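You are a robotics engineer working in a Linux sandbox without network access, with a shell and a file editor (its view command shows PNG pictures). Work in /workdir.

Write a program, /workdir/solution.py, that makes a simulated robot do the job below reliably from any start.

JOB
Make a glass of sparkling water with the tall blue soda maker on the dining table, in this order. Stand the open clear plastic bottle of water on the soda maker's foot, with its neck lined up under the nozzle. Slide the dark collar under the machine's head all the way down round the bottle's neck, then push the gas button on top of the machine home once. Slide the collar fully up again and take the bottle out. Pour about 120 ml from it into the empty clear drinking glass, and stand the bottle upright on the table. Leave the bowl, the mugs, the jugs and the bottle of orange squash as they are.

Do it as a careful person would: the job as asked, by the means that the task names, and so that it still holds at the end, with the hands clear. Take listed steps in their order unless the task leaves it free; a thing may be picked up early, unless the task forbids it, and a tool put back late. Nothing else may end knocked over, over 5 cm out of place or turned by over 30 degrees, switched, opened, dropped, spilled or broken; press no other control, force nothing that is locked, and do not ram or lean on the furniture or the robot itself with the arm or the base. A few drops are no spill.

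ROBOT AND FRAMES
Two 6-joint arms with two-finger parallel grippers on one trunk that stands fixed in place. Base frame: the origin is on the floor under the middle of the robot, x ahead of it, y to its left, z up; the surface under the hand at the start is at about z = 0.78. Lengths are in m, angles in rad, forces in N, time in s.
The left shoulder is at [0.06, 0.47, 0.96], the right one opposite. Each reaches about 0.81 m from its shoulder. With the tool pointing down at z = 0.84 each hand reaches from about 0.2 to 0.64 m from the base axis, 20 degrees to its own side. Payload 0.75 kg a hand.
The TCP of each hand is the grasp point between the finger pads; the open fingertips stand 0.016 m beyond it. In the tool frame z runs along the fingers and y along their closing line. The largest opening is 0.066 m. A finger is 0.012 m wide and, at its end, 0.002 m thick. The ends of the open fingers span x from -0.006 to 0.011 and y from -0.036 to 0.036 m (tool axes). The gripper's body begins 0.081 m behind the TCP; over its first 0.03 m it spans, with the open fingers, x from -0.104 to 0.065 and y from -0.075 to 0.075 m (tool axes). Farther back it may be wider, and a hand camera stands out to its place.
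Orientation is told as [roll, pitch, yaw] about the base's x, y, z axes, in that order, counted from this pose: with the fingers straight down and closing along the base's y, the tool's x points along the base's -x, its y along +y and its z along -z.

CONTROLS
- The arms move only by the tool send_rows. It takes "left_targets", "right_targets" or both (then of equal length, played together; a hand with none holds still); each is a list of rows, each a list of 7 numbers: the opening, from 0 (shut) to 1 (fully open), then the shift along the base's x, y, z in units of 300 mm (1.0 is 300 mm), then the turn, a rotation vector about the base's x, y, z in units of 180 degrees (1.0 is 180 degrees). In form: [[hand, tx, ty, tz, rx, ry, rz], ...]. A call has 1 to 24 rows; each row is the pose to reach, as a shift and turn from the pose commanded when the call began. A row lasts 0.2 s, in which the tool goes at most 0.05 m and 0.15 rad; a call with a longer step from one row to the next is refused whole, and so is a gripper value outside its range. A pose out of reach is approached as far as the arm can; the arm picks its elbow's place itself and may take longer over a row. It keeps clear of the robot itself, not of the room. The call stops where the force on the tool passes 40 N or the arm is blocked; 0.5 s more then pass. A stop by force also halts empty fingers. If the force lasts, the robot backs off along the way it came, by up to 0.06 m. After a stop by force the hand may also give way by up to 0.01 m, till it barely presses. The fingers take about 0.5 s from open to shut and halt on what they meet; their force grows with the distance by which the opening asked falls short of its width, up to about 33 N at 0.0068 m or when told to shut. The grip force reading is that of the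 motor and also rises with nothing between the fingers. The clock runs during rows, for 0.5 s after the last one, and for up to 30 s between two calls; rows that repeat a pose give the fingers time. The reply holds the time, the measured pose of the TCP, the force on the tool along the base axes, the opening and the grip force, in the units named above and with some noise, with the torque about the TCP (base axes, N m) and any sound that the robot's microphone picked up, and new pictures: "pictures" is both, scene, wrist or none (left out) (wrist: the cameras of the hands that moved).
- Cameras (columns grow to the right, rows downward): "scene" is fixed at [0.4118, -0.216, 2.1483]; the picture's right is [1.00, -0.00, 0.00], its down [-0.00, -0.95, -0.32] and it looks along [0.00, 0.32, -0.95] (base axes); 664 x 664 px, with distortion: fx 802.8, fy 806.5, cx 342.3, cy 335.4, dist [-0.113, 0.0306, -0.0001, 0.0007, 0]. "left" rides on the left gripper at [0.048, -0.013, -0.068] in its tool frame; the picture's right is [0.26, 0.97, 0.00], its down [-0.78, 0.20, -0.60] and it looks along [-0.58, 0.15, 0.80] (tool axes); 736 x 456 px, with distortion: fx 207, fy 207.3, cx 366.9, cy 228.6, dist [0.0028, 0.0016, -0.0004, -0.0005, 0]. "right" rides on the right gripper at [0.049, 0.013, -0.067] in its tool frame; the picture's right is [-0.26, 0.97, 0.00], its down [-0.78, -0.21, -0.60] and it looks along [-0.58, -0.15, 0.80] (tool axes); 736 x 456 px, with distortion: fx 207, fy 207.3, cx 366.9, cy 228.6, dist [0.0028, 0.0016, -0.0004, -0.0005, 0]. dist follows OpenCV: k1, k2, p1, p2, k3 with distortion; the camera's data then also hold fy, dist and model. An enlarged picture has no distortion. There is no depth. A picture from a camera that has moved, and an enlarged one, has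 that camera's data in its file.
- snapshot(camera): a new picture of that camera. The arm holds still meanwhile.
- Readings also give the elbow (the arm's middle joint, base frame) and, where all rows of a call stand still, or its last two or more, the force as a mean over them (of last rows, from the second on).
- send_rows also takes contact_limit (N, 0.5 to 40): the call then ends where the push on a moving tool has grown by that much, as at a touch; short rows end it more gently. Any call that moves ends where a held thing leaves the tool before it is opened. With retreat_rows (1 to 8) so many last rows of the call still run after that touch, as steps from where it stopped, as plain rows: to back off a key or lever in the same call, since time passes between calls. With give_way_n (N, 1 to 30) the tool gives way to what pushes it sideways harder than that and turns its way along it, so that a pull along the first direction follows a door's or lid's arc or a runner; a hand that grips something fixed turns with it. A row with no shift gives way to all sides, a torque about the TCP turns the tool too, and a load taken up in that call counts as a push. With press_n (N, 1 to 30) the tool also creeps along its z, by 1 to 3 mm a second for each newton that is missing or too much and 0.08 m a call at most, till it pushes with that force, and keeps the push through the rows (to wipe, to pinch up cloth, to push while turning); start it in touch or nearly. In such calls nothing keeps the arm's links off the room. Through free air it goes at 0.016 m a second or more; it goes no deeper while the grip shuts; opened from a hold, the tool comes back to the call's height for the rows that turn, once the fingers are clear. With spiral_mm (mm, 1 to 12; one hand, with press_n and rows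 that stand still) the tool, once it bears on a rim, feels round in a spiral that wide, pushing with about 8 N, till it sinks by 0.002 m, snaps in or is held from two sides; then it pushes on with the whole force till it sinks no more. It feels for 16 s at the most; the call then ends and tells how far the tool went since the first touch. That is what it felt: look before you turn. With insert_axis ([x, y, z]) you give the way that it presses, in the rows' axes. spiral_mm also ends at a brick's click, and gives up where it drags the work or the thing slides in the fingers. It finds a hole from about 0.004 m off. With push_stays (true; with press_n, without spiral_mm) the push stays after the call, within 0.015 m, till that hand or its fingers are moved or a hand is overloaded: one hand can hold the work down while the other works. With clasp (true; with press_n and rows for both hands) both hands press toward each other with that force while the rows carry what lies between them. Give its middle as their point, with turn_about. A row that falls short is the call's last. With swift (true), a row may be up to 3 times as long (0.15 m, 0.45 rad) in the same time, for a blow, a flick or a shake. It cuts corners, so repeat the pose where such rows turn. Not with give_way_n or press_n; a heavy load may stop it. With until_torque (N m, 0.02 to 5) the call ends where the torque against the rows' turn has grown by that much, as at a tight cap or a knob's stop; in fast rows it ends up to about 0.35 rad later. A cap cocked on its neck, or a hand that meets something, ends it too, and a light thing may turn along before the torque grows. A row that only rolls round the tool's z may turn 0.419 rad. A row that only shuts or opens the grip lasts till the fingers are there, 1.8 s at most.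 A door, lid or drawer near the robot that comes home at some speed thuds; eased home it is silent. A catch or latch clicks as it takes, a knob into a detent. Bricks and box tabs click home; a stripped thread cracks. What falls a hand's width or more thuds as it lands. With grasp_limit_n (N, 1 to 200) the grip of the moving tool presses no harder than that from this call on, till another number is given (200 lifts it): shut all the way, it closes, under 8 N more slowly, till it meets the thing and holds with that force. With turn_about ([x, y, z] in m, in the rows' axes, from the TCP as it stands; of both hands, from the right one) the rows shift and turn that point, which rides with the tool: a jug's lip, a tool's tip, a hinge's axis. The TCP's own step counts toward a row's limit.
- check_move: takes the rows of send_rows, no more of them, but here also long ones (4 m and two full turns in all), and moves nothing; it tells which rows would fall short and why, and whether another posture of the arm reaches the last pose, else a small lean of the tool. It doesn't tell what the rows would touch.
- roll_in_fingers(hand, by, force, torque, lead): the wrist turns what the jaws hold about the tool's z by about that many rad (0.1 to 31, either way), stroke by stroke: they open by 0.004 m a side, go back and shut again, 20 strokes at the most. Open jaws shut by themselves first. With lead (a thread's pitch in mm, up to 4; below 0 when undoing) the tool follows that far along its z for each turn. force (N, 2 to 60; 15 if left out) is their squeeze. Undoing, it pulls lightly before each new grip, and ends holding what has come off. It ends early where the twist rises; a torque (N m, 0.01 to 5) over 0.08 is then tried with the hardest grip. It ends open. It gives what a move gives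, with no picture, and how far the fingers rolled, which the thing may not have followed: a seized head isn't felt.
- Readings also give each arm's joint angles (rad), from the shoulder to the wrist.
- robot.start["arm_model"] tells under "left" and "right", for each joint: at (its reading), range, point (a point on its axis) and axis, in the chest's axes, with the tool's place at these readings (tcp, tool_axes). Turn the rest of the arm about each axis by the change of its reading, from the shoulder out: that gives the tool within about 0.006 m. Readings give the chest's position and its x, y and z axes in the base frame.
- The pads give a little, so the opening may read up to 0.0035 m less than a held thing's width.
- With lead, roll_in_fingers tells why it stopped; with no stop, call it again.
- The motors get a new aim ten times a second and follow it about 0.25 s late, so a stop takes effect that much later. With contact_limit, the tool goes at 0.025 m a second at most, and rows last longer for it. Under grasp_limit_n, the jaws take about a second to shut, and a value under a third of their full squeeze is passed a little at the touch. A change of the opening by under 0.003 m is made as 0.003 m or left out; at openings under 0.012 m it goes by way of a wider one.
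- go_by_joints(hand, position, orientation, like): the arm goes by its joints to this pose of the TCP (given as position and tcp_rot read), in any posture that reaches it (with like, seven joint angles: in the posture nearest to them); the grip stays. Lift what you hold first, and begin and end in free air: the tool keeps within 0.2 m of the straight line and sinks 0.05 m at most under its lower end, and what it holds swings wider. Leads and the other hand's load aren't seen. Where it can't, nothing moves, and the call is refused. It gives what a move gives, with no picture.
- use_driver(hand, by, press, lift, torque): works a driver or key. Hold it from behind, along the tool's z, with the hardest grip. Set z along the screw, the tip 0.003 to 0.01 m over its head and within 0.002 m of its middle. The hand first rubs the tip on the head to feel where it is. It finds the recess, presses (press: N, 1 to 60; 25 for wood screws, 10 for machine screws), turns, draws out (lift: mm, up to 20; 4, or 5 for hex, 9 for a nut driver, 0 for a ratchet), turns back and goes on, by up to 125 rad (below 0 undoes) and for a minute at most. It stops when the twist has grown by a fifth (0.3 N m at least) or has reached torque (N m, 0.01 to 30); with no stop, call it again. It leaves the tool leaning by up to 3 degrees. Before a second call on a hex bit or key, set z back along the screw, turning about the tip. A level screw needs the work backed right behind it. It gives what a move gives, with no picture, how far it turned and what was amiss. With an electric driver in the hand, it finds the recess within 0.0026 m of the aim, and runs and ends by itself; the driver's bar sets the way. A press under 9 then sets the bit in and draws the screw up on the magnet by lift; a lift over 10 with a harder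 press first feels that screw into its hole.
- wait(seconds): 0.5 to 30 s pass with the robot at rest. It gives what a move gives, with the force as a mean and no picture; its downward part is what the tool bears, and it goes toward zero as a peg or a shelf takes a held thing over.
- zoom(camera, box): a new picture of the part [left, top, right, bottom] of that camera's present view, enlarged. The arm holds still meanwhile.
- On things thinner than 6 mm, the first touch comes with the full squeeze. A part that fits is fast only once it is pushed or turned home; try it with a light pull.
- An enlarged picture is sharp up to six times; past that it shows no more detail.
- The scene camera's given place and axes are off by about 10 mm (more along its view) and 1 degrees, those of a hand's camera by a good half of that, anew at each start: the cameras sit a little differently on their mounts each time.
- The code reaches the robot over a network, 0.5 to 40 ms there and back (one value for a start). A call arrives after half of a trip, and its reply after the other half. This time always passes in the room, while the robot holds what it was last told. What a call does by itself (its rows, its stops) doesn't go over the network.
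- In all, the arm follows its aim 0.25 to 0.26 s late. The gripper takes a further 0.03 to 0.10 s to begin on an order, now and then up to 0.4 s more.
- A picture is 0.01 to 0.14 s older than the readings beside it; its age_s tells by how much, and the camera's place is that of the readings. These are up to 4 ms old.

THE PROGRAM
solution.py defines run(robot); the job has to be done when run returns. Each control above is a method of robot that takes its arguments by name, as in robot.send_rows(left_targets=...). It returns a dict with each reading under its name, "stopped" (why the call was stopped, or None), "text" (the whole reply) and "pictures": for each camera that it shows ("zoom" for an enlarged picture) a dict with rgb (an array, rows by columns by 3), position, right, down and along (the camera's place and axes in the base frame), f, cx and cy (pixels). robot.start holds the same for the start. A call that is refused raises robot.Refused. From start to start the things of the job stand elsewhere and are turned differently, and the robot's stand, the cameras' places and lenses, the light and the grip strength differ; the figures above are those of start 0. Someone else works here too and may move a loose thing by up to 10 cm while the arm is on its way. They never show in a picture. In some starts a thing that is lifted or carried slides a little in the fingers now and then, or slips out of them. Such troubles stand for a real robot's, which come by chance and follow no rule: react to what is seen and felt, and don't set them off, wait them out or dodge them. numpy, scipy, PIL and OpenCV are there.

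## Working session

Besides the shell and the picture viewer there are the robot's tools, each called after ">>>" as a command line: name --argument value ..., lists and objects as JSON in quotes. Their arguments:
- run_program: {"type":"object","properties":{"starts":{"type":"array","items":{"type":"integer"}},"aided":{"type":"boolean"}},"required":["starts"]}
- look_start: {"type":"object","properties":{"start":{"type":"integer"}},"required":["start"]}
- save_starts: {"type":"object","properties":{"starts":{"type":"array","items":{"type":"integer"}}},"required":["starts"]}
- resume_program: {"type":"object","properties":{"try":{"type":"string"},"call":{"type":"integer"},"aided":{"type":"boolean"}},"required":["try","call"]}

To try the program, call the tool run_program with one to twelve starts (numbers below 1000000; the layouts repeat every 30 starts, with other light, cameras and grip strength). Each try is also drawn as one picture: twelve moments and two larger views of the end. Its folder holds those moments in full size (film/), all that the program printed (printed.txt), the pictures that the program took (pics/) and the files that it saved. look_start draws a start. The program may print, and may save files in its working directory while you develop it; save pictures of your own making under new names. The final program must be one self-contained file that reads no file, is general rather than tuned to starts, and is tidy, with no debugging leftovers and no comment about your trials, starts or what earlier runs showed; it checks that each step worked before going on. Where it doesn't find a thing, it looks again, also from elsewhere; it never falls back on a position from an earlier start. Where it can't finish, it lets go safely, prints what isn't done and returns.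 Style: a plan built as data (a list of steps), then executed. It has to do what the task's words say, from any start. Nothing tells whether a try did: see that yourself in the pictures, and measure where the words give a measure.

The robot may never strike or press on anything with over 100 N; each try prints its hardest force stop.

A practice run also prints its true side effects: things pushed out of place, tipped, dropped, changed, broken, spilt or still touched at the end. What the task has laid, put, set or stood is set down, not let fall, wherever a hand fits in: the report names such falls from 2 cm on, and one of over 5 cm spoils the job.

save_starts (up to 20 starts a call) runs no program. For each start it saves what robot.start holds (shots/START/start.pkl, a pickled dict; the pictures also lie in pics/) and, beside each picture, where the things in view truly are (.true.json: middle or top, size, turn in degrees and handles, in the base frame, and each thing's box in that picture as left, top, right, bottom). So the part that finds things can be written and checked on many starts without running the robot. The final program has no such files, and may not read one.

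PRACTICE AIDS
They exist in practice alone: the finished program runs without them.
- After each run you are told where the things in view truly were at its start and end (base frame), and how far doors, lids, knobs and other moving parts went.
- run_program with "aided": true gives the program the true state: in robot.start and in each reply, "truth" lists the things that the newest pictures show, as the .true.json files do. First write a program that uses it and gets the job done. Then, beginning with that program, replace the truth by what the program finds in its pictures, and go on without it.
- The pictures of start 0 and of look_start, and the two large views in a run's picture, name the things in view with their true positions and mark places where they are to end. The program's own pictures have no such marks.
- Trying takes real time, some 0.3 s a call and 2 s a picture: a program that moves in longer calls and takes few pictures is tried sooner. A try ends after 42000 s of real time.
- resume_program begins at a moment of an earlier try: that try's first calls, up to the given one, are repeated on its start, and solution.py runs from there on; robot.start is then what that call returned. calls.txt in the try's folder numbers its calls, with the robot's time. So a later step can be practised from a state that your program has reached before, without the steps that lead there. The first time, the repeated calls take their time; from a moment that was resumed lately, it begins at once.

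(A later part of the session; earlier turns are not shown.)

>>> run_program --starts '[31,33,34,35,38,9,10,41,42,43,44,45]' --aided true

```text
start 31: the program ran to its end; ended at 354 s after 351 calls; force stops 0; side effects: none; picture: runs/028_start31/film.png
truly, at the start (base frame, m): soda bottle middle [0.35, 0.02, 0.894], turned 112.0 degrees; soda maker's seat top [0.59, 0.2, 0.795], turned -90.0 degrees; soda maker collar middle [0.585, 0.2, 1.15], slid to 0.0006 (shut 0.0, open 0.095); soda maker gas button middle [0.61, 0.2, 1.236], slid to -0.0 (shut 0.0, open 0.004); juice glass middle [0.437, 0.345, 0.828], turned -128.0 degrees; dining table top [0.44, -0.08, 0.78], turned 90.0 degrees
truly, at the end (base frame, m): soda bottle middle [0.412, 0.193, 0.894], turned 139.0 degrees; soda maker's seat top [0.587, 0.193, 0.795], turned -87.0 degrees; soda maker collar middle [0.582, 0.193, 1.151], slid to 0.0 (shut 0.0, open 0.095); soda maker gas button middle [0.607, 0.194, 1.236], slid to -0.0 (shut 0.0, open 0.004); juice glass middle [0.437, 0.345, 0.828], turned -128.0 degrees; dining table top [0.44, -0.08, 0.78], turned 90.0 degrees
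truly, parts that move: soda maker collar slides from 0 (shut) to 95 (open) mm: 0.6 at the start, -0 to 95 on the way, 0 at the end; soda maker gas button slides from 0 (shut) to 4 (open) mm: -0 at the start, -0 to 4 on the way, -0 at the end; salad spinner crank turns from 0 (shut) to 360 (open) degrees: -0 at the start, -0 to -0 on the way, -0 at the end; salad spinner lid turns from 0 (shut) to 105 (open) degrees: -0 at the start, -0 to -0 on the way, -0 at the end; salad spinner basket turns from 0 (shut) to 360 (open) degrees: -0 at the start, -0 to -0 on the way, -0 at the end
lt 0 err [7.0, 7.1, -0.2]; collar 0.0/-0.0025
342 t348 move<let_go<set_down<stand_bottle [-274.9, 98.7, 217.0] F[9, -5, -8] pitch -2.1 roll 3.3 op 0.0656
343 t350 swing<rise<park<stand_bottle [-250.1, 78.1, 333.2] F[2, -1, -10] pitch 4.9 roll 4.0 op 0.0656
344 t352 swing<rise<park<stand_bottle [-206.0, 456.1, 335.1] F[4, 3, -8] pitch 5.2 roll 4.3 op 0.0656
   345 locate ('bottle',) -> 1.0 [0.74, 0.74, 0.74] base [-175.8, 8.4, 0.3] bottle true [-175.0, 0.0, 114.0] tilt 0 err [-0.8, 8.4, 0.3]; glass true [-150.0, 152.0, 48.0] tilt 0 err [7.0, 7.1, -0.2]; collar 0.0/-0.0025
Done: stand the bottle on the table.
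346 t353 swing<rise<park<AFTER [-206.1, 456.5, 335.8] F[1, 3, -5] pitch 5.3 roll 4.3 op 0.0656
347 t354 swing<rise<park<AFTER [-205.9, 456.2, 336.2] F[4, 1, -5] pitch 5.1 roll 4.2 op 0.0656
   348 locate ('glass',) -> 1.0 [0.89, 0.89, 0.89] bottle true [-175.0, 0.0, 114.0] tilt 0 err [-0.8, 8.4, 0.3]; glass true [-150.0, 152.0, 48.0] tilt 0 err [7.0, 7.2, -0.3]; collar 0.0/-0.0025

start 33: the program ran to its end; ended at 387 s after 372 calls; force stops 1, the hardest at 40 N; side effects: none; picture: runs/028_start33/film.png
truly, at the start (base frame, m): soda bottle middle [0.402, 0.005, 0.894], turned 172.0 degrees; soda maker's seat top [0.59, 0.2, 0.795], turned -90.0 degrees; soda maker collar middle [0.585, 0.2, 1.15], slid to 0.0006 (shut 0.0, open 0.095); soda maker gas button middle [0.61, 0.2, 1.236], slid to -0.0 (shut 0.0, open 0.004); juice glass middle [0.382, 0.353, 0.828], turned -20.0 degrees; dining table top [0.44, -0.08, 0.78], turned 90.0 degrees
truly, at the end (base frame, m): soda bottle middle [0.384, 0.203, 0.894], turned -172.0 degrees; soda maker's seat top [0.558, 0.199, 0.795], turned -89.0 degrees; soda maker collar middle [0.553, 0.198, 1.15], slid to 0.0009 (shut 0.0, open 0.095); soda maker gas button middle [0.578, 0.199, 1.236], slid to -0.0 (shut 0.0, open 0.004); juice glass middle [0.382, 0.353, 0.828], turned -20.0 degrees; dining table top [0.44, -0.08, 0.78], turned 90.0 degrees
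truly, parts that move: soda maker collar slides from 0 (shut) to 95 (open) mm: 0.6 at the start, 0.5 to 95 on the way, 0.9 at the end; soda maker gas button slides from 0 (shut) to 4 (open) mm: -0 at the start, -0 to 4 on the way, -0 at the end; salad spinner crank turns from 0 (shut) to 360 (open) degrees: -0 at the start, -0 to -0 on the way, -0 at the end; salad spinner lid turns from 0 (shut) to 105 (open) degrees: -0 at the start, -0 to -0 on the way, -0 at the end; salad spinner basket turns from 0 (shut) to 360 (open) degrees: -0 at the start, -0 to -0 on the way, -0 at the end
4, 3.2, -0.5]; collar 0.0009/-0.0021
363 t381 move<let_go<set_down<stand_bottle [-256.9, 80.2, 217.4] F[11, -9, -14] pitch 1.6 roll 2.4 op 0.0657
364 t383 swing<rise<park<stand_bottle [-232.8, 59.1, 332.4] F[3, -5, -11] pitch 5.2 roll 4.8 op 0.0657
365 t385 swing<rise<park<stand_bottle [-193.5, 441.6, 336.0] F[0, -1, -4] pitch 5.0 roll 4.5 op 0.0657
   366 locate ('bottle',) -> 1.0 [0.7, 0.7, 0.7] base [-174.2, 7.7, -0.1] bottle true [-174.0, 4.0, 114.0] tilt 0 err [-0.2, 3.6, -0.1]; glass true [-176.0, 154.0, 48.0] tilt 0 err [2.4, 3.2, -0.5]; collar 0.0009/-0.0021
Done: stand the bottle on the table.
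367 t386 swing<rise<park<AFTER [-194.2, 442.6, 336.5] F[-2, 1, -2] pitch 4.9 roll 4.4 op 0.0657
368 t387 swing<rise<park<AFTER [-193.9, 442.4, 337.3] F[0, 1, -2] pitch 4.7 roll 4.3 op 0.0657
   369 locate ('glass',) -> 1.0 [0.87, 0.87, 0.87] bottle true [-174.0, 4.0, 114.0] tilt 0 err [-0.2, 3.6, -0.1]; glass true [-176.0, 154.0, 48.0] tilt 0 err [2.3, 3.3, -0.5]; collar 0.0009/-0.0021

start 34: the program ran to its end; ended at 507 s after 488 calls; force stops 0; side effects: none; picture: runs/028_start34/film.png
truly, at the start (base frame, m): soda bottle middle [0.399, 0.123, 0.894], turned -58.0 degrees; soda maker's seat top [0.59, 0.2, 0.795], turned -90.0 degrees; soda maker collar middle [0.585, 0.2, 1.15], slid to 0.0006 (shut 0.0, open 0.095); soda maker gas button middle [0.61, 0.2, 1.236], slid to -0.0 (shut 0.0, open 0.004); juice glass middle [0.494, 0.386, 0.828], turned 50.0 degrees; dining table top [0.44, -0.08, 0.78], turned 90.0 degrees
truly, at the end (base frame, m): soda bottle middle [0.416, 0.233, 0.894], turned -43.0 degrees; soda maker's seat top [0.585, 0.197, 0.795], turned -89.0 degrees; soda maker collar middle [0.58, 0.197, 1.15], slid to 0.0003 (shut 0.0, open 0.095); soda maker gas button middle [0.605, 0.198, 1.236], slid to -0.0 (shut 0.0, open 0.004); juice glass middle [0.494, 0.386, 0.828], turned 50.0 degrees; dining table top [0.44, -0.08, 0.78], turned 90.0 degrees
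truly, parts that move: soda maker collar slides from 0 (shut) to 95 (open) mm: 0.6 at the start, -0 to 95 on the way, 0.3 at the end; soda maker gas button slides from 0 (shut) to 4 (open) mm: -0 at the start, -0 to 4 on the way, -0 at the end; salad spinner crank turns from 0 (shut) to 360 (open) degrees: -0 at the start, -0 to -0 on the way, -0 at the end; salad spinner lid turns from 0 (shut) to 105 (open) degrees: -0 at the start, -0 to -0 on the way, -0 at the end; salad spinner basket turns from 0 (shut) to 360 (open) degrees: -0 at the start, -0 to -0 on the way, -0 at the end
1.5, 0.4, 0.0]; collar 0.0003/-0.0022
479 t501 move<let_go<set_down<stand_bottle [-267.6, 106.7, 215.7] F[8, -9, -13] pitch -0.4 roll 1.3 op 0.0659
480 t502 swing<rise<park<stand_bottle [-240.1, 88.9, 333.7] F[5, -3, -10] pitch 5.0 roll 4.5 op 0.0659
481 t504 swing<rise<park<stand_bottle [-227.0, 451.5, 337.3] F[-1, 1, -7] pitch 4.8 roll 4.4 op 0.0659
   482 locate ('bottle',) -> 1.0 [0.84, 0.84, 0.84] base [-168.9, 38.7, 0.2] bottle true [-169.0, 36.0, 114.0] tilt 0 err [0.0, 2.5, 0.2]; glass true [-91.0, 189.0, 48.0] tilt 0 err [1.4, 0.4, 0.0]; collar 0.0003/-0.0022
Done: stand the bottle on the table.
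483 t506 swing<rise<park<AFTER [-227.3, 452.0, 338.0] F[-1, -1, -2] pitch 4.7 roll 4.3 op 0.0659
484 t506 swing<rise<park<AFTER [-227.4, 452.3, 338.2] F[0, -2, -4] pitch 4.7 roll 4.3 op 0.0659
   485 locate ('glass',) -> 1.0 [0.9, 0.9, 0.9] bottle true [-169.0, 36.0, 114.0] tilt 0 err [-0.0, 2.5, 0.2]; glass true [-91.0, 189.0, 48.0] tilt 0 err [1.6, 0.4, -0.0]; collar 0.0003/-0.0022

start 35: the program ran to its end; ended at 311 s after 310 calls; force stops 0; side effects: none; picture: runs/028_start35/film.png
truly, at the start (base frame, m): soda bottle middle [0.415, 0.088, 0.894], turned -17.0 degrees; soda maker's seat top [0.59, 0.2, 0.795], turned -90.0 degrees; soda maker collar middle [0.585, 0.2, 1.15], slid to 0.0006 (shut 0.0, open 0.095); soda maker gas button middle [0.61, 0.2, 1.236], slid to -0.0 (shut 0.0, open 0.004); juice glass middle [0.361, 0.302, 0.828], turned -151.0 degrees; dining table top [0.44, -0.08, 0.78], turned 90.0 degrees
truly, at the end (base frame, m): soda bottle middle [0.398, 0.152, 0.894], turned -14.0 degrees; soda maker's seat top [0.588, 0.197, 0.795], turned -89.0 degrees; soda maker collar middle [0.583, 0.197, 1.151], slid to 0.0 (shut 0.0, open 0.095); soda maker gas button middle [0.608, 0.198, 1.236], slid to -0.0 (shut 0.0, open 0.004); juice glass middle [0.361, 0.302, 0.828], turned -151.0 degrees; dining table top [0.44, -0.08, 0.78], turned 90.0 degrees
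truly, parts that move: soda maker collar slides from 0 (shut) to 95 (open) mm: 0.6 at the start, -0 to 95 on the way, 0 at the end; soda maker gas button slides from 0 (shut) to 4 (open) mm: -0 at the start, -0 to 4 on the way, -0 at the end; salad spinner crank turns from 0 (shut) to 360 (open) degrees: -0 at the start, -0 to -0 on the way, -0 at the end; salad spinner lid turns from 0 (shut) to 105 (open) degrees: -0 at the start, -0 to -0 on the way, -0 at the end
rr [1.3, 3.5, -0.4]; collar 0.0/-0.0027
301 t304 move<let_go<set_down<stand_bottle [-303.0, 63.5, 212.1] F[9, -6, -9] pitch -1.4 roll 1.9 op 0.0661
302 t306 swing<rise<park<stand_bottle [-280.2, 41.0, 334.6] F[3, -3, -10] pitch 5.1 roll 4.9 op 0.0661
303 t308 swing<rise<park<stand_bottle [-224.9, 445.1, 336.0] F[4, 2, -5] pitch 5.1 roll 4.8 op 0.0661
   304 locate ('bottle',) -> 1.0 [0.82, 0.82, 0.82] base [-191.0, -41.8, 0.3] bottle true [-190.0, -45.0, 114.0] tilt 0 err [-1.0, 3.3, 0.3]; glass true [-227.0, 105.0, 48.0] tilt 0 err [1.3, 3.5, -0.3]; collar 0.0/-0.0027
Done: stand the bottle on the table.
305 t310 swing<rise<park<AFTER [-225.4, 445.6, 336.4] F[6, 4, -8] pitch 5.0 roll 4.9 op 0.0661
306 t310 swing<rise<park<AFTER [-225.4, 446.0, 335.9] F[4, 2, -9] pitch 5.2 roll 5.0 op 0.0661
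   307 locate ('glass',) -> 1.0 [0.76, 0.76, 0.76] bottle true [-190.0, -45.0, 114.0] tilt 0 err [-1.0, 3.3, 0.3]; glass true [-227.0, 105.0, 48.0] tilt 0 err [1.2, 3.2, -0.4]; collar 0.0/-0.0027

start 38: the program ran to its end; ended at 372 s after 355 calls; force stops 0; side effects: none; picture: runs/028_start38/film.png
truly, at the start (base frame, m): soda bottle middle [0.47, 0.021, 0.894], turned -151.0 degrees; soda maker's seat top [0.59, 0.2, 0.795], turned -90.0 degrees; soda maker collar middle [0.585, 0.2, 1.15], slid to 0.0006 (shut 0.0, open 0.095); soda maker gas button middle [0.61, 0.2, 1.236], slid to -0.0 (shut 0.0, open 0.004); juice glass middle [0.335, 0.461, 0.828], turned -112.0 degrees; dining table top [0.44, -0.08, 0.78], turned 90.0 degrees
truly, at the end (base frame, m): soda bottle middle [0.419, 0.296, 0.894], turned -133.0 degrees; soda maker's seat top [0.589, 0.197, 0.795], turned -89.0 degrees; soda maker collar middle [0.584, 0.197, 1.151], slid to 0.0001 (shut 0.0, open 0.095); soda maker gas button middle [0.609, 0.198, 1.236], slid to -0.0 (shut 0.0, open 0.004); juice glass middle [0.335, 0.461, 0.828], turned -113.0 degrees; dining table top [0.44, -0.08, 0.78], turned 90.0 degrees; soda maker middle [0.624, 0.198, 1.006], turned -89.0 degrees
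truly, parts that move: soda maker collar slides from 0 (shut) to 95 (open) mm: 0.6 at the start, -0 to 95 on the way, 0.1 at the end; soda maker gas button slides from 0 (shut) to 4 (open) mm: -0 at the start, -0 to 4 on the way, -0 at the end; salad spinner crank turns from 0 (shut) to 360 (open) degrees: -0 at the start, -0 to -0 on the way, -0 at the end; salad spinner lid turns from 0 (shut) to 105 (open) degrees: -0 at the start, -0 to -0 on the way, -0 at the end; salad spinner basket turns from 0 (shut) to 360 (open) degrees: -0 at the start, -0 to -0 on the way, -0 at the end
4.6, -0.1]; collar 0.0001/-0.0025
346 t366 move<let_go<set_down<stand_bottle [-248.9, 142.5, 216.5] F[11, -4, -11] pitch -2.5 roll 3.8 op 0.0658
347 t368 swing<rise<park<stand_bottle [-220.1, 129.0, 333.0] F[6, -2, -10] pitch 5.3 roll 5.4 op 0.0658
348 t370 swing<rise<park<stand_bottle [-225.7, 446.7, 335.3] F[3, 1, -9] pitch 5.2 roll 5.2 op 0.0658
   349 locate ('bottle',) -> 1.0 [0.67, 0.67, 0.67] base [-168.7, 102.1, 0.4] bottle true [-170.0, 99.0, 114.0] tilt 0 err [1.4, 3.1, 0.4]; glass true [-254.0, 264.0, 48.0] tilt 0 err [4.6, 4.6, -0.1]; collar 0.0001/-0.0025
Done: stand the bottle on the table.
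350 t371 swing<rise<park<AFTER [-226.2, 447.2, 335.9] F[0, 0, -8] pitch 5.1 roll 5.1 op 0.0658
351 t372 swing<rise<park<AFTER [-226.0, 446.9, 336.0] F[2, 0, -8] pitch 5.2 roll 5.2 op 0.0658
   352 locate ('glass',) -> 1.0 [0.75, 0.75, 0.75] bottle true [-170.0, 99.0, 114.0] tilt 0 err [1.4, 3.1, 0.3]; glass true [-254.0, 264.0, 48.0] tilt 0 err [4.6, 4.9, -0.1]; collar 0.0001/-0.0025

start 9: the program ran to its end; ended at 587 s after 431 calls; force stops 0; side effects: soda maker tipped; soda bottle tipped; spilled 31 ml or g; soda maker was pushed out of place; bean cup was pushed out of place; something was spilt; picture: runs/028_start9/film.png
truly, at the start (base frame, m): soda bottle middle [0.471, -0.087, 0.894], turned -43.0 degrees; soda maker's seat top [0.59, 0.2, 0.795], turned -90.0 degrees; soda maker collar middle [0.585, 0.2, 1.15], slid to 0.0006 (shut 0.0, open 0.095); soda maker gas button middle [0.61, 0.2, 1.236], slid to -0.0 (shut 0.0, open 0.004); juice glass middle [0.392, 0.394, 0.828], turned -8.0 degrees; dining table top [0.44, -0.08, 0.78], turned 90.0 degrees
truly, at the end (base frame, m): soda bottle middle [0.713, 0.161, 0.917], turned -92.0 degrees; soda maker collar middle [0.853, 0.138, 0.938], slid to 0.0789 (shut 0.0, open 0.095); juice glass middle [0.392, 0.394, 0.828], turned -8.0 degrees; dining table top [0.44, -0.08, 0.78], turned 90.0 degrees; breakfast bowl middle [0.67, 0.43, 0.81], turned 90.0 degrees; morning mug middle [0.634, -0.591, 0.827], turned 150.0 degrees
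truly, parts that move: soda maker collar slides from 0 (shut) to 95 (open) mm: 0.6 at the start, 0.1 to 95 on the way, 78.9 at the end; soda maker gas button slides from 0 (shut) to 4 (open) mm: -0 at the start, -0 to 4 on the way, -0 at the end; salad spinner lid turns from 0 (shut) to 105 (open) degrees: -0 at the start, -0 to -0 on the way, -0 at the end; salad spinner crank turns from 0 (shut) to 360 (open) degrees: -0 at the start, -0 to -0 on the way, -0 at the end; salad spinner basket turns from 0 (shut) to 360 (open) degrees: -0 at the start, -0 to -0 on the way, -0 at the end
d_machine<recheck_machine<recover [-197.6, 223.6, 396.9] F[-13, 6, -10] pitch 70.6 roll 64.9 op 0.0658
422 t578 swing<rise<views<find_machine<recheck_machine<recover [-194.3, 221.3, 339.8] F[13, -4, 1] pitch 4.9 roll 4.4 op 0.0658
423 t581 swing<rise<views<find_machine<recheck_machine<recover [-212.5, 484.1, 396.2] F[-14, -5, -10] pitch 70.4 roll 64.7 op 0.0658
Not done: slide the collar up; point the right hand's camera at the glass; take the bottle out; pour 120 ml into the glass; stand the bottle on the table.
426 t586 swing<rise<park<AFTER [-209.8, 485.8, 339.5] F[12, 5, 2] pitch 4.8 roll 4.3 op 0.0658
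427 t586 swing<rise<park<AFTER [-210.0, 486.2, 339.9] F[11, 1, 2] pitch 4.6 roll 4.4 op 0.0658
   428 locate ('glass',) -> 1.0 [0.13, 0.33, 0.21, 0.33, 0.3, 0.31, 0.4, 0.33, 0.22, 0.44, 0.44, 0.33, 0.21, 0.22, 0.22, 1.0, 1.0, 1.0] bottle true [133.0, -23.0, 2.0] tilt 84 err [-131.8, 64.5, 127.1]; glass true [-188.0, 210.0, -87.0] tilt 0 err [0.9, 34.3, 134.5]; collar 0.0789/-0.0054

start 10: the program ran to its end; ended at 356 s after 350 calls; force stops 0; side effects: none; picture: runs/028_start10/film.png
truly, at the start (base frame, m): soda bottle middle [0.495, -0.121, 0.894], turned 3.0 degrees; soda maker's seat top [0.59, 0.2, 0.795], turned -90.0 degrees; soda maker collar middle [0.585, 0.2, 1.15], slid to 0.0006 (shut 0.0, open 0.095); soda maker gas button middle [0.61, 0.2, 1.236], slid to -0.0 (shut 0.0, open 0.004); juice glass middle [0.444, 0.412, 0.828], turned 83.0 degrees; dining table top [0.44, -0.08, 0.78], turned 90.0 degrees
truly, at the end (base frame, m): soda bottle middle [0.41, 0.266, 0.894], turned 46.0 degrees; soda maker's seat top [0.588, 0.194, 0.795], turned -88.0 degrees; soda maker collar middle [0.582, 0.193, 1.151], slid to 0.0001 (shut 0.0, open 0.095); soda maker gas button middle [0.608, 0.194, 1.236], slid to -0.0 (shut 0.0, open 0.004); juice glass middle [0.444, 0.412, 0.828], turned 83.0 degrees; dining table top [0.44, -0.08, 0.78], turned 90.0 degrees
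truly, parts that move: soda maker collar slides from 0 (shut) to 95 (open) mm: 0.6 at the start, -0 to 95 on the way, 0.1 at the end; soda maker gas button slides from 0 (shut) to 4 (open) mm: -0 at the start, -0 to 4 on the way, -0 at the end; salad spinner lid turns from 0 (shut) to 105 (open) degrees: -0 at the start, -0 to -0 on the way, -0 at the end; salad spinner crank turns from 0 (shut) to 360 (open) degrees: -0 at the start, -0 to -0 on the way, -0 at the end; salad spinner basket turns from 0 (shut) to 360 (open) degrees: -0 at the start, -0 to -0 on the way, -0 at the end
.7, 6.1, -0.6]; collar 0.0001/-0.0024
341 t350 move<let_go<set_down<stand_bottle [-253.3, 127.0, 209.5] F[13, -4, -10] pitch -1.8 roll 4.2 op 0.0659
342 t352 swing<rise<park<stand_bottle [-226.2, 109.9, 332.4] F[2, -3, -12] pitch 5.3 roll 5.0 op 0.0659
343 t354 swing<rise<park<stand_bottle [-207.9, 455.0, 335.7] F[7, 3, -5] pitch 4.9 roll 4.6 op 0.0659
   344 locate ('bottle',) -> 1.0 [0.74, 0.74, 0.74] base [-174.6, 79.9, 0.1] bottle true [-178.0, 72.0, 114.0] tilt 0 err [3.4, 8.0, 0.1]; glass true [-144.0, 218.0, 48.0] tilt 0 err [9.7, 6.1, -0.6]; collar 0.0001/-0.0024
Done: stand the bottle on the table.
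345 t355 swing<rise<park<AFTER [-208.5, 455.8, 335.6] F[5, 5, -5] pitch 5.0 roll 4.6 op 0.0659
346 t356 swing<rise<park<AFTER [-207.9, 455.0, 336.0] F[8, 3, -6] pitch 4.9 roll 4.6 op 0.0659
   347 locate ('glass',) -> 1.0 [0.9, 0.9, 0.9] bottle true [-178.0, 72.0, 114.0] tilt 0 err [3.4, 8.0, 0.0]; glass true [-144.0, 218.0, 48.0] tilt 0 err [9.8, 6.2, -0.6]; collar 0.0001/-0.0024

start 41: the program ran to its end; ended at 342 s after 339 calls; force stops 0; side effects: none; picture: runs/028_start41/film.png
truly, at the start (base frame, m): soda bottle middle [0.462, -0.025, 0.894], turned 161.0 degrees; soda maker's seat top [0.59, 0.2, 0.795], turned -90.0 degrees; soda maker collar middle [0.585, 0.2, 1.15], slid to 0.0006 (shut 0.0, open 0.095); soda maker gas button middle [0.61, 0.2, 1.236], slid to -0.0 (shut 0.0, open 0.004); juice glass middle [0.424, 0.411, 0.828], turned -11.0 degrees; dining table top [0.44, -0.08, 0.78], turned 90.0 degrees
truly, at the end (base frame, m): soda bottle middle [0.419, 0.257, 0.894], turned 179.0 degrees; soda maker's seat top [0.583, 0.196, 0.795], turned -89.0 degrees; soda maker collar middle [0.577, 0.196, 1.151], slid to 0.0001 (shut 0.0, open 0.095); soda maker gas button middle [0.603, 0.196, 1.236], slid to -0.0 (shut 0.0, open 0.004); juice glass middle [0.424, 0.411, 0.828], turned -11.0 degrees; dining table top [0.44, -0.08, 0.78], turned 90.0 degrees
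truly, parts that move: soda maker collar slides from 0 (shut) to 95 (open) mm: 0.6 at the start, -0 to 95 on the way, 0.1 at the end; soda maker gas button slides from 0 (shut) to 4 (open) mm: -0 at the start, -0 to 4 on the way, -0 at the end; salad spinner lid turns from 0 (shut) to 105 (open) degrees: -0 at the start, -0 to -0 on the way, -0 at the end; salad spinner basket turns from 0 (shut) to 360 (open) degrees: -0 at the start, -0 to -0 on the way, -0 at the end; salad spinner crank turns from 0 (shut) to 360 (open) degrees: -0 at the start, -0 to -0 on the way, -0 at the end
.6, 3.8, -0.8]; collar 0.0001/-0.0023
330 t336 move<let_go<set_down<stand_bottle [-254.3, 124.5, 214.9] F[11, -3, -12] pitch -1.0 roll 2.9 op 0.066
331 t337 swing<rise<park<stand_bottle [-227.2, 109.2, 334.2] F[4, -2, -11] pitch 5.0 roll 6.5 op 0.066
332 t339 swing<rise<park<stand_bottle [-220.9, 448.7, 335.8] F[6, 4, -5] pitch 5.0 roll 6.7 op 0.066
   333 locate ('bottle',) -> 1.0 [0.7, 0.7, 0.7] base [-164.6, 65.3, -0.2] bottle true [-164.0, 61.0, 114.0] tilt 0 err [-0.6, 4.3, -0.2]; glass true [-159.0, 215.0, 48.0] tilt 0 err [2.6, 3.8, -0.7]; collar 0.0001/-0.0023
Done: stand the bottle on the table.
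334 t340 swing<rise<park<AFTER [-221.1, 449.2, 336.0] F[4, 2, -2] pitch 4.9 roll 6.5 op 0.066
335 t341 swing<rise<park<AFTER [-221.4, 449.5, 336.0] F[5, 1, -2] pitch 4.9 roll 6.4 op 0.066
   336 locate ('glass',) -> 1.0 [0.79, 0.79, 0.79] bottle true [-164.0, 61.0, 114.0] tilt 0 err [-0.6, 4.3, -0.2]; glass true [-159.0, 215.0, 48.0] tilt 0 err [2.6, 4.0, -0.7]; collar 0.0001/-0.0023

start 42: the program ran to its end; ended at 312 s after 313 calls; force stops 0; side effects: none; picture: runs/028_start42/film.png
truly, at the start (base frame, m): soda bottle middle [0.527, 0.092, 0.894], turned 47.0 degrees; soda maker's seat top [0.59, 0.25, 0.795], turned -90.0 degrees; soda maker collar middle [0.585, 0.25, 1.15], slid to 0.0006 (shut 0.0, open 0.095); soda maker gas button middle [0.61, 0.25, 1.236], slid to -0.0 (shut 0.0, open 0.004); juice glass middle [0.413, 0.396, 0.828], turned 29.0 degrees; dining table top [0.44, -0.03, 0.78], turned 90.0 degrees; soda maker middle [0.625, 0.25, 1.006], turned -90.0 degrees
truly, at the end (base frame, m): soda bottle middle [0.42, 0.245, 0.894], turned 51.0 degrees; soda maker's seat top [0.59, 0.249, 0.795], turned -90.0 degrees; soda maker collar middle [0.585, 0.249, 1.151], slid to 0.0001 (shut 0.0, open 0.095); soda maker gas button middle [0.61, 0.249, 1.236], slid to -0.0 (shut 0.0, open 0.004); juice glass middle [0.413, 0.396, 0.828], turned 29.0 degrees; dining table top [0.44, -0.03, 0.78], turned 90.0 degrees; wet lettuce leaf middle [0.689, -0.042, 0.792], turned -82.0 degrees; wet lettuce leaf middle [0.689, -0.087, 0.792], turned -80.0 degrees; green side plate middle [0.69, -0.08, 0.792], turned 90.0 degrees; wet lettuce leaf middle [0.69, -0.126, 0.794], turned -89.0 degrees
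truly, parts that move: soda maker collar slides from 0 (shut) to 95 (open) mm: 0.6 at the start, 0 to 95 on the way, 0.1 at the end; soda maker gas button slides from 0 (shut) to 4 (open) mm: -0 at the start, -0 to 4 on the way, -0 at the end; salad spinner lid turns from 0 (shut) to 105 (open) degrees: -0 at the start, -0 to -0 on the way, -0 at the end; salad spinner crank turns from 0 (shut) to 360 (open) degrees: -0 at the start, -0 to -0 on the way, -0 at the end
0.1, -0.6]; collar 0.0001/-0.0021
304 t306 move<let_go<set_down<stand_bottle [-275.0, 67.1, 213.7] F[11, -5, -11] pitch 3.1 roll 4.3 op 0.0657
305 t308 swing<rise<park<stand_bottle [-247.6, 51.2, 333.9] F[3, 0, -10] pitch 5.1 roll 6.2 op 0.0657
306 t309 swing<rise<park<stand_bottle [-245.9, 397.6, 336.2] F[-3, -3, -7] pitch 4.9 roll 6.0 op 0.0657
   307 locate ('bottle',) -> 1.0 [0.76, 0.77, 0.76] base [-170.1, -2.9, 0.0] bottle true [-170.0, -4.0, 114.0] tilt 0 err [-0.1, 1.2, 0.0]; glass true [-177.0, 147.0, 48.0] tilt 0 err [1.4, 0.1, -0.5]; collar 0.0001/-0.0021
Done: stand the bottle on the table.
308 t310 swing<rise<park<AFTER [-246.0, 398.5, 337.6] F[-2, 1, -6] pitch 4.7 roll 5.9 op 0.0657
309 t311 swing<rise<park<AFTER [-245.7, 397.9, 337.9] F[2, 1, -8] pitch 4.7 roll 5.9 op 0.0657
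   310 locate ('glass',) -> 1.0 [0.87, 0.87, 0.87] bottle true [-170.0, -4.0, 114.0] tilt 0 err [-0.2, 1.2, 0.0]; glass true [-177.0, 147.0, 48.0] tilt 0 err [1.3, 0.2, -0.6]; collar 0.0001/-0.0021

start 43: the program ran to its end; ended at 642 s after 604 calls; force stops 0; side effects: none; picture: runs/028_start43/film.png
truly, at the start (base frame, m): soda bottle middle [0.4, 0.077, 0.894], turned 79.0 degrees; soda maker's seat top [0.59, 0.2, 0.795], turned -90.0 degrees; soda maker collar middle [0.585, 0.2, 1.15], slid to 0.0006 (shut 0.0, open 0.095); soda maker gas button middle [0.61, 0.2, 1.236], slid to -0.0 (shut 0.0, open 0.004); juice glass middle [0.35, 0.435, 0.828], turned -90.0 degrees; dining table top [0.44, -0.08, 0.78], turned 90.0 degrees
truly, at the end (base frame, m): soda bottle middle [0.409, 0.28, 0.894], turned 103.0 degrees; soda maker's seat top [0.579, 0.193, 0.795], turned -89.0 degrees; soda maker collar middle [0.574, 0.193, 1.151], slid to 0.0001 (shut 0.0, open 0.095); soda maker gas button middle [0.599, 0.194, 1.236], slid to -0.0 (shut 0.0, open 0.004); juice glass middle [0.35, 0.435, 0.828], turned -90.0 degrees; dining table top [0.44, -0.08, 0.78], turned 90.0 degrees
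truly, parts that move: soda maker collar slides from 0 (shut) to 95 (open) mm: 0.6 at the start, -0 to 95 on the way, 0.1 at the end; soda maker gas button slides from 0 (shut) to 4 (open) mm: -0 at the start, -0 to 4 on the way, -0 at the end; salad spinner crank turns from 0 (shut) to 360 (open) degrees: -0 at the start, -0 to -0 on the way, -0 at the end; salad spinner lid turns from 0 (shut) to 105 (open) degrees: -0 at the start, -0 to -0 on the way, -0 at the end; salad spinner basket turns from 0 (shut) to 360 (open) degrees: -0 at the start, -0 to -0 on the way, -0 at the end
.9, 7.8, 0.2]; collar 0.0001/-0.0012
595 t636 move<let_go<set_down<stand_bottle [-245.8, 136.5, 212.7] F[13, -4, -10] pitch -2.5 roll 1.8 op 0.0661
596 t638 swing<rise<park<stand_bottle [-218.2, 119.6, 332.4] F[5, -2, -12] pitch 5.4 roll 6.5 op 0.0661
597 t640 swing<rise<park<stand_bottle [-212.7, 445.2, 338.0] F[8, 4, -4] pitch 4.9 roll 6.1 op 0.0661
   598 locate ('bottle',) -> 1.0 [0.57, 0.58, 0.58] base [-168.1, 94.2, 0.4] bottle true [-170.0, 87.0, 114.0] tilt 0 err [1.9, 6.9, 0.4]; glass true [-229.0, 242.0, 48.0] tilt 0 err [8.9, 7.8, 0.2]; collar 0.0001/-0.0012
Done: stand the bottle on the table.
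599 t641 swing<rise<park<AFTER [-213.1, 445.8, 338.1] F[5, 4, -2] pitch 5.0 roll 6.1 op 0.0661
600 t642 swing<rise<park<AFTER [-213.2, 445.7, 338.2] F[7, 3, -1] pitch 4.9 roll 6.0 op 0.0661
   601 locate ('glass',) -> 1.0 [0.74, 0.74, 0.74] bottle true [-170.0, 87.0, 114.0] tilt 0 err [1.9, 6.9, 0.4]; glass true [-229.0, 242.0, 48.0] tilt 0 err [8.8, 7.9, 0.2]; collar 0.0001/-0.0012

start 44: the program ran to its end; ended at 330 s after 316 calls; force stops 0; side effects: none; picture: runs/028_start44/film.png
truly, at the start (base frame, m): soda bottle middle [0.381, 0.001, 0.894], turned 150.0 degrees; soda maker's seat top [0.59, 0.2, 0.795], turned -90.0 degrees; soda maker collar middle [0.585, 0.2, 1.15], slid to 0.0006 (shut 0.0, open 0.095); soda maker gas button middle [0.61, 0.2, 1.236], slid to -0.0 (shut 0.0, open 0.004); juice glass middle [0.343, 0.259, 0.828], turned -50.0 degrees; dining table top [0.44, -0.08, 0.78], turned 90.0 degrees
truly, at the end (base frame, m): soda bottle middle [0.383, 0.116, 0.894], turned 164.0 degrees; soda maker's seat top [0.589, 0.197, 0.795], turned -89.0 degrees; soda maker collar middle [0.584, 0.197, 1.151], slid to 0.0001 (shut 0.0, open 0.095); soda maker gas button middle [0.609, 0.198, 1.236], slid to -0.0 (shut 0.0, open 0.004); juice glass middle [0.343, 0.259, 0.828], turned -50.0 degrees; dining table top [0.44, -0.08, 0.78], turned 90.0 degrees
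truly, parts that move: soda maker collar slides from 0 (shut) to 95 (open) mm: 0.6 at the start, -0 to 95 on the way, 0.1 at the end; soda maker gas button slides from 0 (shut) to 4 (open) mm: -0 at the start, -0 to 4 on the way, -0 at the end; salad spinner crank turns from 0 (shut) to 360 (open) degrees: -0 at the start, -0 to -0 on the way, -0 at the end; salad spinner lid turns from 0 (shut) to 105 (open) degrees: -0 at the start, -0 to -0 on the way, -0 at the end; salad spinner basket turns from 0 (shut) to 360 (open) degrees: -0 at the start, -0 to -0 on the way, -0 at the end
.8, -0.4]; collar 0.0001/-0.0029
307 t323 move<let_go<set_down<stand_bottle [-315.4, 47.5, 216.5] F[6, -8, -10] pitch -2.7 roll 2.2 op 0.0657
308 t325 swing<rise<park<stand_bottle [-299.4, 30.4, 334.3] F[4, -3, -10] pitch 5.0 roll 5.6 op 0.0657
309 t328 swing<rise<park<stand_bottle [-237.1, 456.3, 336.5] F[6, 3, -2] pitch 4.8 roll 5.5 op 0.0657
   310 locate ('bottle',) -> 1.0 [0.73, 0.73, 0.73] base [-209.1, -77.7, 0.1] bottle true [-206.0, -81.0, 114.0] tilt 0 err [-3.1, 3.3, 0.1]; glass true [-246.0, 62.0, 48.0] tilt 0 err [-0.6, 4.7, -0.4]; collar 0.0001/-0.0029
Done: stand the bottle on the table.
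311 t329 swing<rise<park<AFTER [-237.6, 456.7, 336.9] F[5, 3, -6] pitch 4.9 roll 5.5 op 0.0657
312 t329 swing<rise<park<AFTER [-237.4, 456.2, 337.0] F[5, 1, -3] pitch 4.8 roll 5.4 op 0.0657
   313 locate ('glass',) -> 1.0 [0.86, 0.86, 0.86] bottle true [-206.0, -81.0, 114.0] tilt 0 err [-3.1, 3.3, 0.1]; glass true [-246.0, 62.0, 48.0] tilt 0 err [-0.4, 4.7, -0.4]; collar 0.0001/-0.0029

start 45: the program ran to its end; ended at 452 s after 436 calls; force stops 1, the hardest at 40 N; side effects: none; picture: runs/028_start45/film.png
truly, at the start (base frame, m): soda bottle middle [0.346, 0.047, 0.894], turned -57.0 degrees; soda maker's seat top [0.59, 0.25, 0.795], turned -90.0 degrees; soda maker collar middle [0.585, 0.25, 1.15], slid to 0.0006 (shut 0.0, open 0.095); soda maker gas button middle [0.61, 0.25, 1.236], slid to -0.0 (shut 0.0, open 0.004); juice glass middle [0.326, 0.349, 0.828], turned -91.0 degrees; dining table top [0.44, -0.03, 0.78], turned 90.0 degrees
truly, at the end (base frame, m): soda bottle middle [0.373, 0.203, 0.894], turned -38.0 degrees; soda maker's seat top [0.581, 0.245, 0.795], turned -88.0 degrees; soda maker collar middle [0.576, 0.245, 1.148], slid to 0.0027 (shut 0.0, open 0.095); soda maker gas button middle [0.601, 0.246, 1.236], slid to -0.0 (shut 0.0, open 0.004); juice glass middle [0.326, 0.349, 0.828], turned -91.0 degrees; dining table top [0.44, -0.03, 0.78], turned 90.0 degrees
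truly, parts that move: soda maker collar slides from 0 (shut) to 95 (open) mm: 0.6 at the start, 0.1 to 95 on the way, 2.7 at the end; soda maker gas button slides from 0 (shut) to 4 (open) mm: -0 at the start, -0 to 4 on the way, -0 at the end; salad spinner crank turns from 0 (shut) to 360 (open) degrees: -0 at the start, -0 to -0 on the way, -0 at the end; salad spinner lid turns from 0 (shut) to 105 (open) degrees: -0 at the start, -0 to -0 on the way, -0 at the end
.3]; collar 0.0027/-0.0002
427 t446 move<let_go<set_down<stand_bottle [-283.5, 43.1, 215.2] F[8, -11, -11] pitch -4.3 roll 5.9 op 0.0655
428 t448 swing<rise<park<stand_bottle [-258.7, 22.3, 333.0] F[3, -3, -11] pitch 5.2 roll 5.6 op 0.0655
429 t450 swing<rise<park<stand_bottle [-213.4, 404.7, 336.8] F[0, 1, -3] pitch 4.8 roll 5.2 op 0.0655
   430 locate ('bottle',) -> 1.0 [0.83, 0.83, 0.83] base [-209.9, -33.7, 0.2] bottle true [-208.0, -42.0, 114.0] tilt 0 err [-1.9, 8.3, 0.2]; glass true [-255.0, 104.0, 48.0] tilt 0 err [3.9, 9.3, -0.3]; collar 0.0027/-0.0002
Done: stand the bottle on the table.
431 t451 swing<rise<park<AFTER [-213.0, 404.7, 337.3] F[-2, -2, -3] pitch 4.7 roll 5.2 op 0.0655
432 t452 swing<rise<park<AFTER [-213.7, 405.7, 336.4] F[-1, -2, -10] pitch 5.0 roll 5.5 op 0.0655
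   433 locate ('glass',) -> 1.0 [0.78, 0.78, 0.78] bottle true [-208.0, -42.0, 114.0] tilt 0 err [-1.9, 8.3, 0.2]; glass true [-255.0, 104.0, 48.0] tilt 0 err [3.9, 9.6, -0.3]; collar 0.0027/-0.0002
```

```bash
cd /workdir; for s in 31 33 34 35 38 9 10 41 42 43 44 45; do echo "== $s gauge: $(grep 'gauge .* ml' runs/028_start$s/printed.txt | tail -4 | awk '{printf "%s@%s ",$2,$5}')"; grep "Trying\|Not done\|Traceback" runs/028_start$s/printed.txt | cut -c1-150; done
```

```text
== 31 gauge: 103@88.9 112@89.9 121@90.0 128@80.9 
Trying to stand the bottle under the nozzle: the bottle's neck is not under the nozzle.
== 33 gauge: 92@89.2 100@89.2 114@89.3 112@80.5 
Trying to slide the collar down: stopped in row 2 (left hand): the force on the tool passed its limit at 40 N (the readings are from after the stop); 
Trying to slide the collar up: the collar is not at its stop.
== 34 gauge: 101@89.1 105@89.3 125@90.3 125@81.1 
Trying to stand the bottle under the nozzle: the bottle's neck is not under the nozzle.
Trying to take the bottle out: the bottle has slid in the fingers.
Trying to take the bottle out: the bottle has slid in the fingers.
Trying to take the bottle out: the bottle has slid in the fingers.
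Trying to pour 120 ml into the glass: the bottle has slipped out.
== 35 gauge: 104@89.0 105@89.2 122@89.2 122@80.0 
== 38 gauge: 67@88.5 90@89.1 112@89.3 123@79.6 
Trying to stand the bottle under the nozzle: the bottle's neck is not under the nozzle.
== 9 gauge: 
Trying to slide the collar up: stopped in row 3 (left hand): the held thing left the tool; the commanded pose is now the measured one.
Trying to slide the collar up: the fingers missed the collar's tab.
Trying to slide the collar up: the fingers missed the collar's tab.
Trying to slide the collar up: the fingers missed the collar's tab.
Trying to slide the collar up: the fingers missed the collar's tab.
Trying to slide the collar up: the fingers missed the collar's tab.
Trying to slide the collar up: the fingers missed the collar's tab.
Trying to slide the collar up: the fingers missed the collar's tab.
Not done: slide the collar up; point the right hand's camera at the glass; take the bottle out; pour 120 ml into the glass; stand the bottle on the ta
== 10 gauge: 94@89.2 103@89.2 116@89.2 118@79.8 
== 41 gauge: 77@88.9 94@89.6 109@89.6 116@80.4 
Trying to slide the collar up: the collar is not at its stop.
== 42 gauge: 97@90.2 98@90.6 135@91.1 142@81.9 
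== 43 gauge: 105@89.7 109@89.7 118@89.7 115@80.5 
Trying to pour 120 ml into the glass: the glass is not where it was seen.
Trying to pour 120 ml into the glass: the glass is not where it was seen.
Trying to pour 120 ml into the glass: the glass is not where it was seen.
Trying to pour 120 ml into the glass: the glass is not where it was seen.
== 44 gauge: 111@89.0 108@89.0 123@89.4 121@80.4 
== 45 gauge: 103@89.5 111@89.5 118@89.5 121@79.8 
Trying to stand the bottle under the nozzle: the bottle's neck is not under the nozzle.
Trying to stand the bottle under the nozzle: the bottle's neck is not under the nozzle.
Trying to slide the collar down: stopped in row 2 (left hand): the force on the tool passed its limit at 40 N (the readings are from after the stop); 
```

```bash
cd /workdir && cat > seg.sh <<'E'
#!/bin/sh
# seg.sh run from-regex count [cols]
grep -v '^$' /workdir/runs/$1/printed.txt | sed "s/; glass true[^;]*//; s/ bottle true/ B/; s/ op 0.0/ o/; s/<slide_collar//; s/<reach_neck<pick_up//" | awk "/$2/{f=1} f{print}" | head -$3 | cut -c1-${4:-150}
E
chmod +x seg.sh; ./seg.sh 028_start9 "Done: push the gas" 48
```

```text
Done: push the gas button.
176 t198 move<go<reach_tab [-150.9, 52.7, 247.7] F[-10, 8, 1] pitch 11.9 roll 88.0 o
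177 t199 move<go<reach_tab [-149.0, 50.3, 246.3] F[-10, 8, 0] pitch 12.0 roll 90.3 o
178 t201 set_grip<reach_tab [-149.1, 50.2, 245.6] F[0, 1, -4] pitch 12.2 roll 90.4 o361
   179 look ('collar',) -> 1.0 [0.75, 0.69] B [3.0, 4.0, 130.0] tilt 0 err [-1.0, 0.6, -0.7]; collar 0.095/0.0942
180 t204 move<settle<reach_tab [-95.7, 20.4, 247.1] F[-11, 7, -1] pitch 12.0 roll 90.7 o361
   181 look ('collar',) -> 1.0 [0.63, 0.77] B [3.0, 4.0, 130.0] tilt 0 err [-0.9, 0.5, -0.7]; collar 0.095/0.0944
182 t205 move<glide<reach_tab [-85.3, 14.0, 246.1] F[-11, 7, 0] pitch 12.0 roll 90.8 o361
183 t206 move<glide<reach_tab [-73.5, 6.9, 246.9] F[-12, 7, -1] pitch 12.0 roll 90.8 o361
184 t207 move<glide<reach_tab [-61.7, -0.1, 246.9] F[-12, 8, -1] pitch 11.4 roll 90.8 o361
185 t208 set_grip [-60.5, -1.1, 249.4] F[-10, 6, 2] pitch 11.1 roll 90.5 o09
186 t210 move<push<drive_tab [-60.3, -1.8, 249.7] F[-5, 1, -11] pitch 11.4 roll 89.5 o09
187 t211 push<drive_tab [-59.6, -1.9, 250.6] F[-1, 2, -18] pitch 12.4 roll 89.4 o095
188 t212 push<drive_tab [-60.2, -1.7, 250.3] F[2, 0, -23] pitch 13.5 roll 89.6 o101
189 t214 push<drive_tab [-56.6, 1.2, 259.9] F[15, -8, -14] pitch 10.7 roll 89.9 o078
190 t215 push<drive_tab [-56.6, 1.7, 268.3] F[14, -5, -13] pitch 7.3 roll 89.6 o067
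191 t217 push<drive_tab [-57.4, 1.6, 275.1] F[11, 0, -13] pitch 4.8 roll 89.2 o067
192 t218 push<drive_tab [-58.4, 0.3, 283.7] F[14, -3, -13] pitch 2.2 roll 89.1 o078
193 t219 push<drive_tab [-58.4, 0.1, 293.0] F[4, 2, -13] pitch -0.6 roll 89.1 o095
194 t221 push<drive_tab [-58.9, -0.8, 297.7] F[-1, 4, -17] pitch -2.1 roll 89.1 o104
195 t222 push<drive_tab [-60.0, -2.6, 305.5] F[-2, 8, -19] pitch -4.2 roll 89.6 o126
196 t223 push<drive_tab [-60.6, -3.2, 312.7] F[-7, 9, -20] pitch -6.2 roll 89.8 o146
197 t225 push<drive_tab [-64.6, -6.3, 359.4] F[-2, 0, 0] pitch -13.8 roll 90.6 o !! stopped in row 3 (left hand): the held thing left the tool; the co
Trying to slide the collar up: stopped in row 3 (left hand): the held thing left the tool; the commanded pose is now the measured one.
198 t226 set_grip<recover [-64.7, -6.5, 359.5] F[0, 1, 1] pitch -13.8 roll 90.6 o
199 t228 set_grip<recover [-65.1, -7.0, 360.0] F[-1, -1, 0] pitch -13.9 roll 90.6 o655
200 t230 move<recover [-201.1, 79.1, 368.4] F[14, -4, -3] pitch -15.2 roll 90.5 o655
201 t232 swing<rise<park<recover [-235.8, 99.0, 341.1] F[11, -8, 0] pitch 4.4 roll 5.6 o655
202 t234 swing<rise<park<recover [-227.8, 438.7, 340.7] F[10, 5, 1] pitch 4.4 roll 5.6 o655
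205 t236 swing<rise<views<find_machine<recheck_machine<recover [-228.7, 439.5, 340.5] F[9, 6, -1] pitch 4.4 roll 5.6 o655
206 t239 swing<rise<views<find_machine<recheck_machine<recover [-340.9, -7.1, 397.1] F[-6, 9, -12] pitch 70.4 roll 71.3 o655
209 t244 swing<rise<views<find_machine<recheck_machine<recover [-339.8, -10.2, 340.2] F[6, -10, 4] pitch 4.8 roll 6.0 o655
210 t246 swing<rise<views<find_machine<recheck_machine<recover [-204.1, 179.0, 396.9] F[-11, 1, -12] pitch 70.5 roll 71.5 o655
213 t251 swing<rise<views<find_machine<recheck_machine<recover [-200.9, 177.4, 340.3] F[11, -2, 4] pitch 4.9 roll 6.1 o655
214 t254 swing<rise<views<find_machine<recheck_machine<recover [-231.6, 438.4, 397.2] F[-10, -7, -14] pitch 70.5 roll 71.4 o655
217 t259 swing<rise<go<reach_tab [-228.2, 439.3, 339.6] F[10, 5, 5] pitch 4.8 roll 6.0 o655
218 t261 swing<rise<go<reach_tab [-237.1, 104.7, 342.9] F[-3, 3, 4] pitch 4.1 roll 5.3 o655
219 t265 move<go<reach_tab [-151.4, 50.7, 339.3] F[-10, 6, -2] pitch 0.5 roll 88.4 o655
220 t266 move<go<reach_tab [-148.9, 49.2, 338.6] F[-12, 4, 0] pitch 0.4 roll 90.3 o655
221 t268 set_grip<reach_tab [-147.8, 50.0, 339.1] F[-7, 6, -4] pitch 0.3 roll 90.9 o367
   222 look ('collar',) -> 1.0 [0.09, 0.34, 0.2, 0.33, 0.21, 0.43, 0.41, 0.33, 0.21, 0.44, 0.41, 0.33, 0.21, 0.37, 0.41, 0.17, 0.63] B [133.0, -23.0, 
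223 t270 move<settle<reach_tab [-96.8, 23.5, 339.7] F[-11, 6, 0] pitch 0.2 roll 88.5 o367
224 t271 move<settle<reach_tab [-96.2, 19.6, 342.2] F[-11, 5, 2] pitch -0.2 roll 87.5 o367
225 t272 move<settle<reach_tab [-94.8, 21.9, 341.7] F[12, -8, -3] pitch -0.1 roll 88.2 o367
226 t273 move<settle<reach_tab [-96.1, 21.8, 339.8] F[14, -5, -2] pitch 0.2 roll 87.5 o367
   227 look ('collar',) -> 1.0 [0.13, 0.48] B [133.0, -23.0, 2.0] tilt 84 err [-125.4, 27.0, 127.3]; collar 0.0789/0.0004
228 t275 move<glide<reach_tab [-85.4, 14.3, 339.5] F[-10, 8, -3] pitch 0.2 roll 87.9 o367
229 t276 move<glide<reach_tab [-72.5, 9.0, 341.9] F[-12, 5, -3] pitch -0.1 roll 87.6 o367
```

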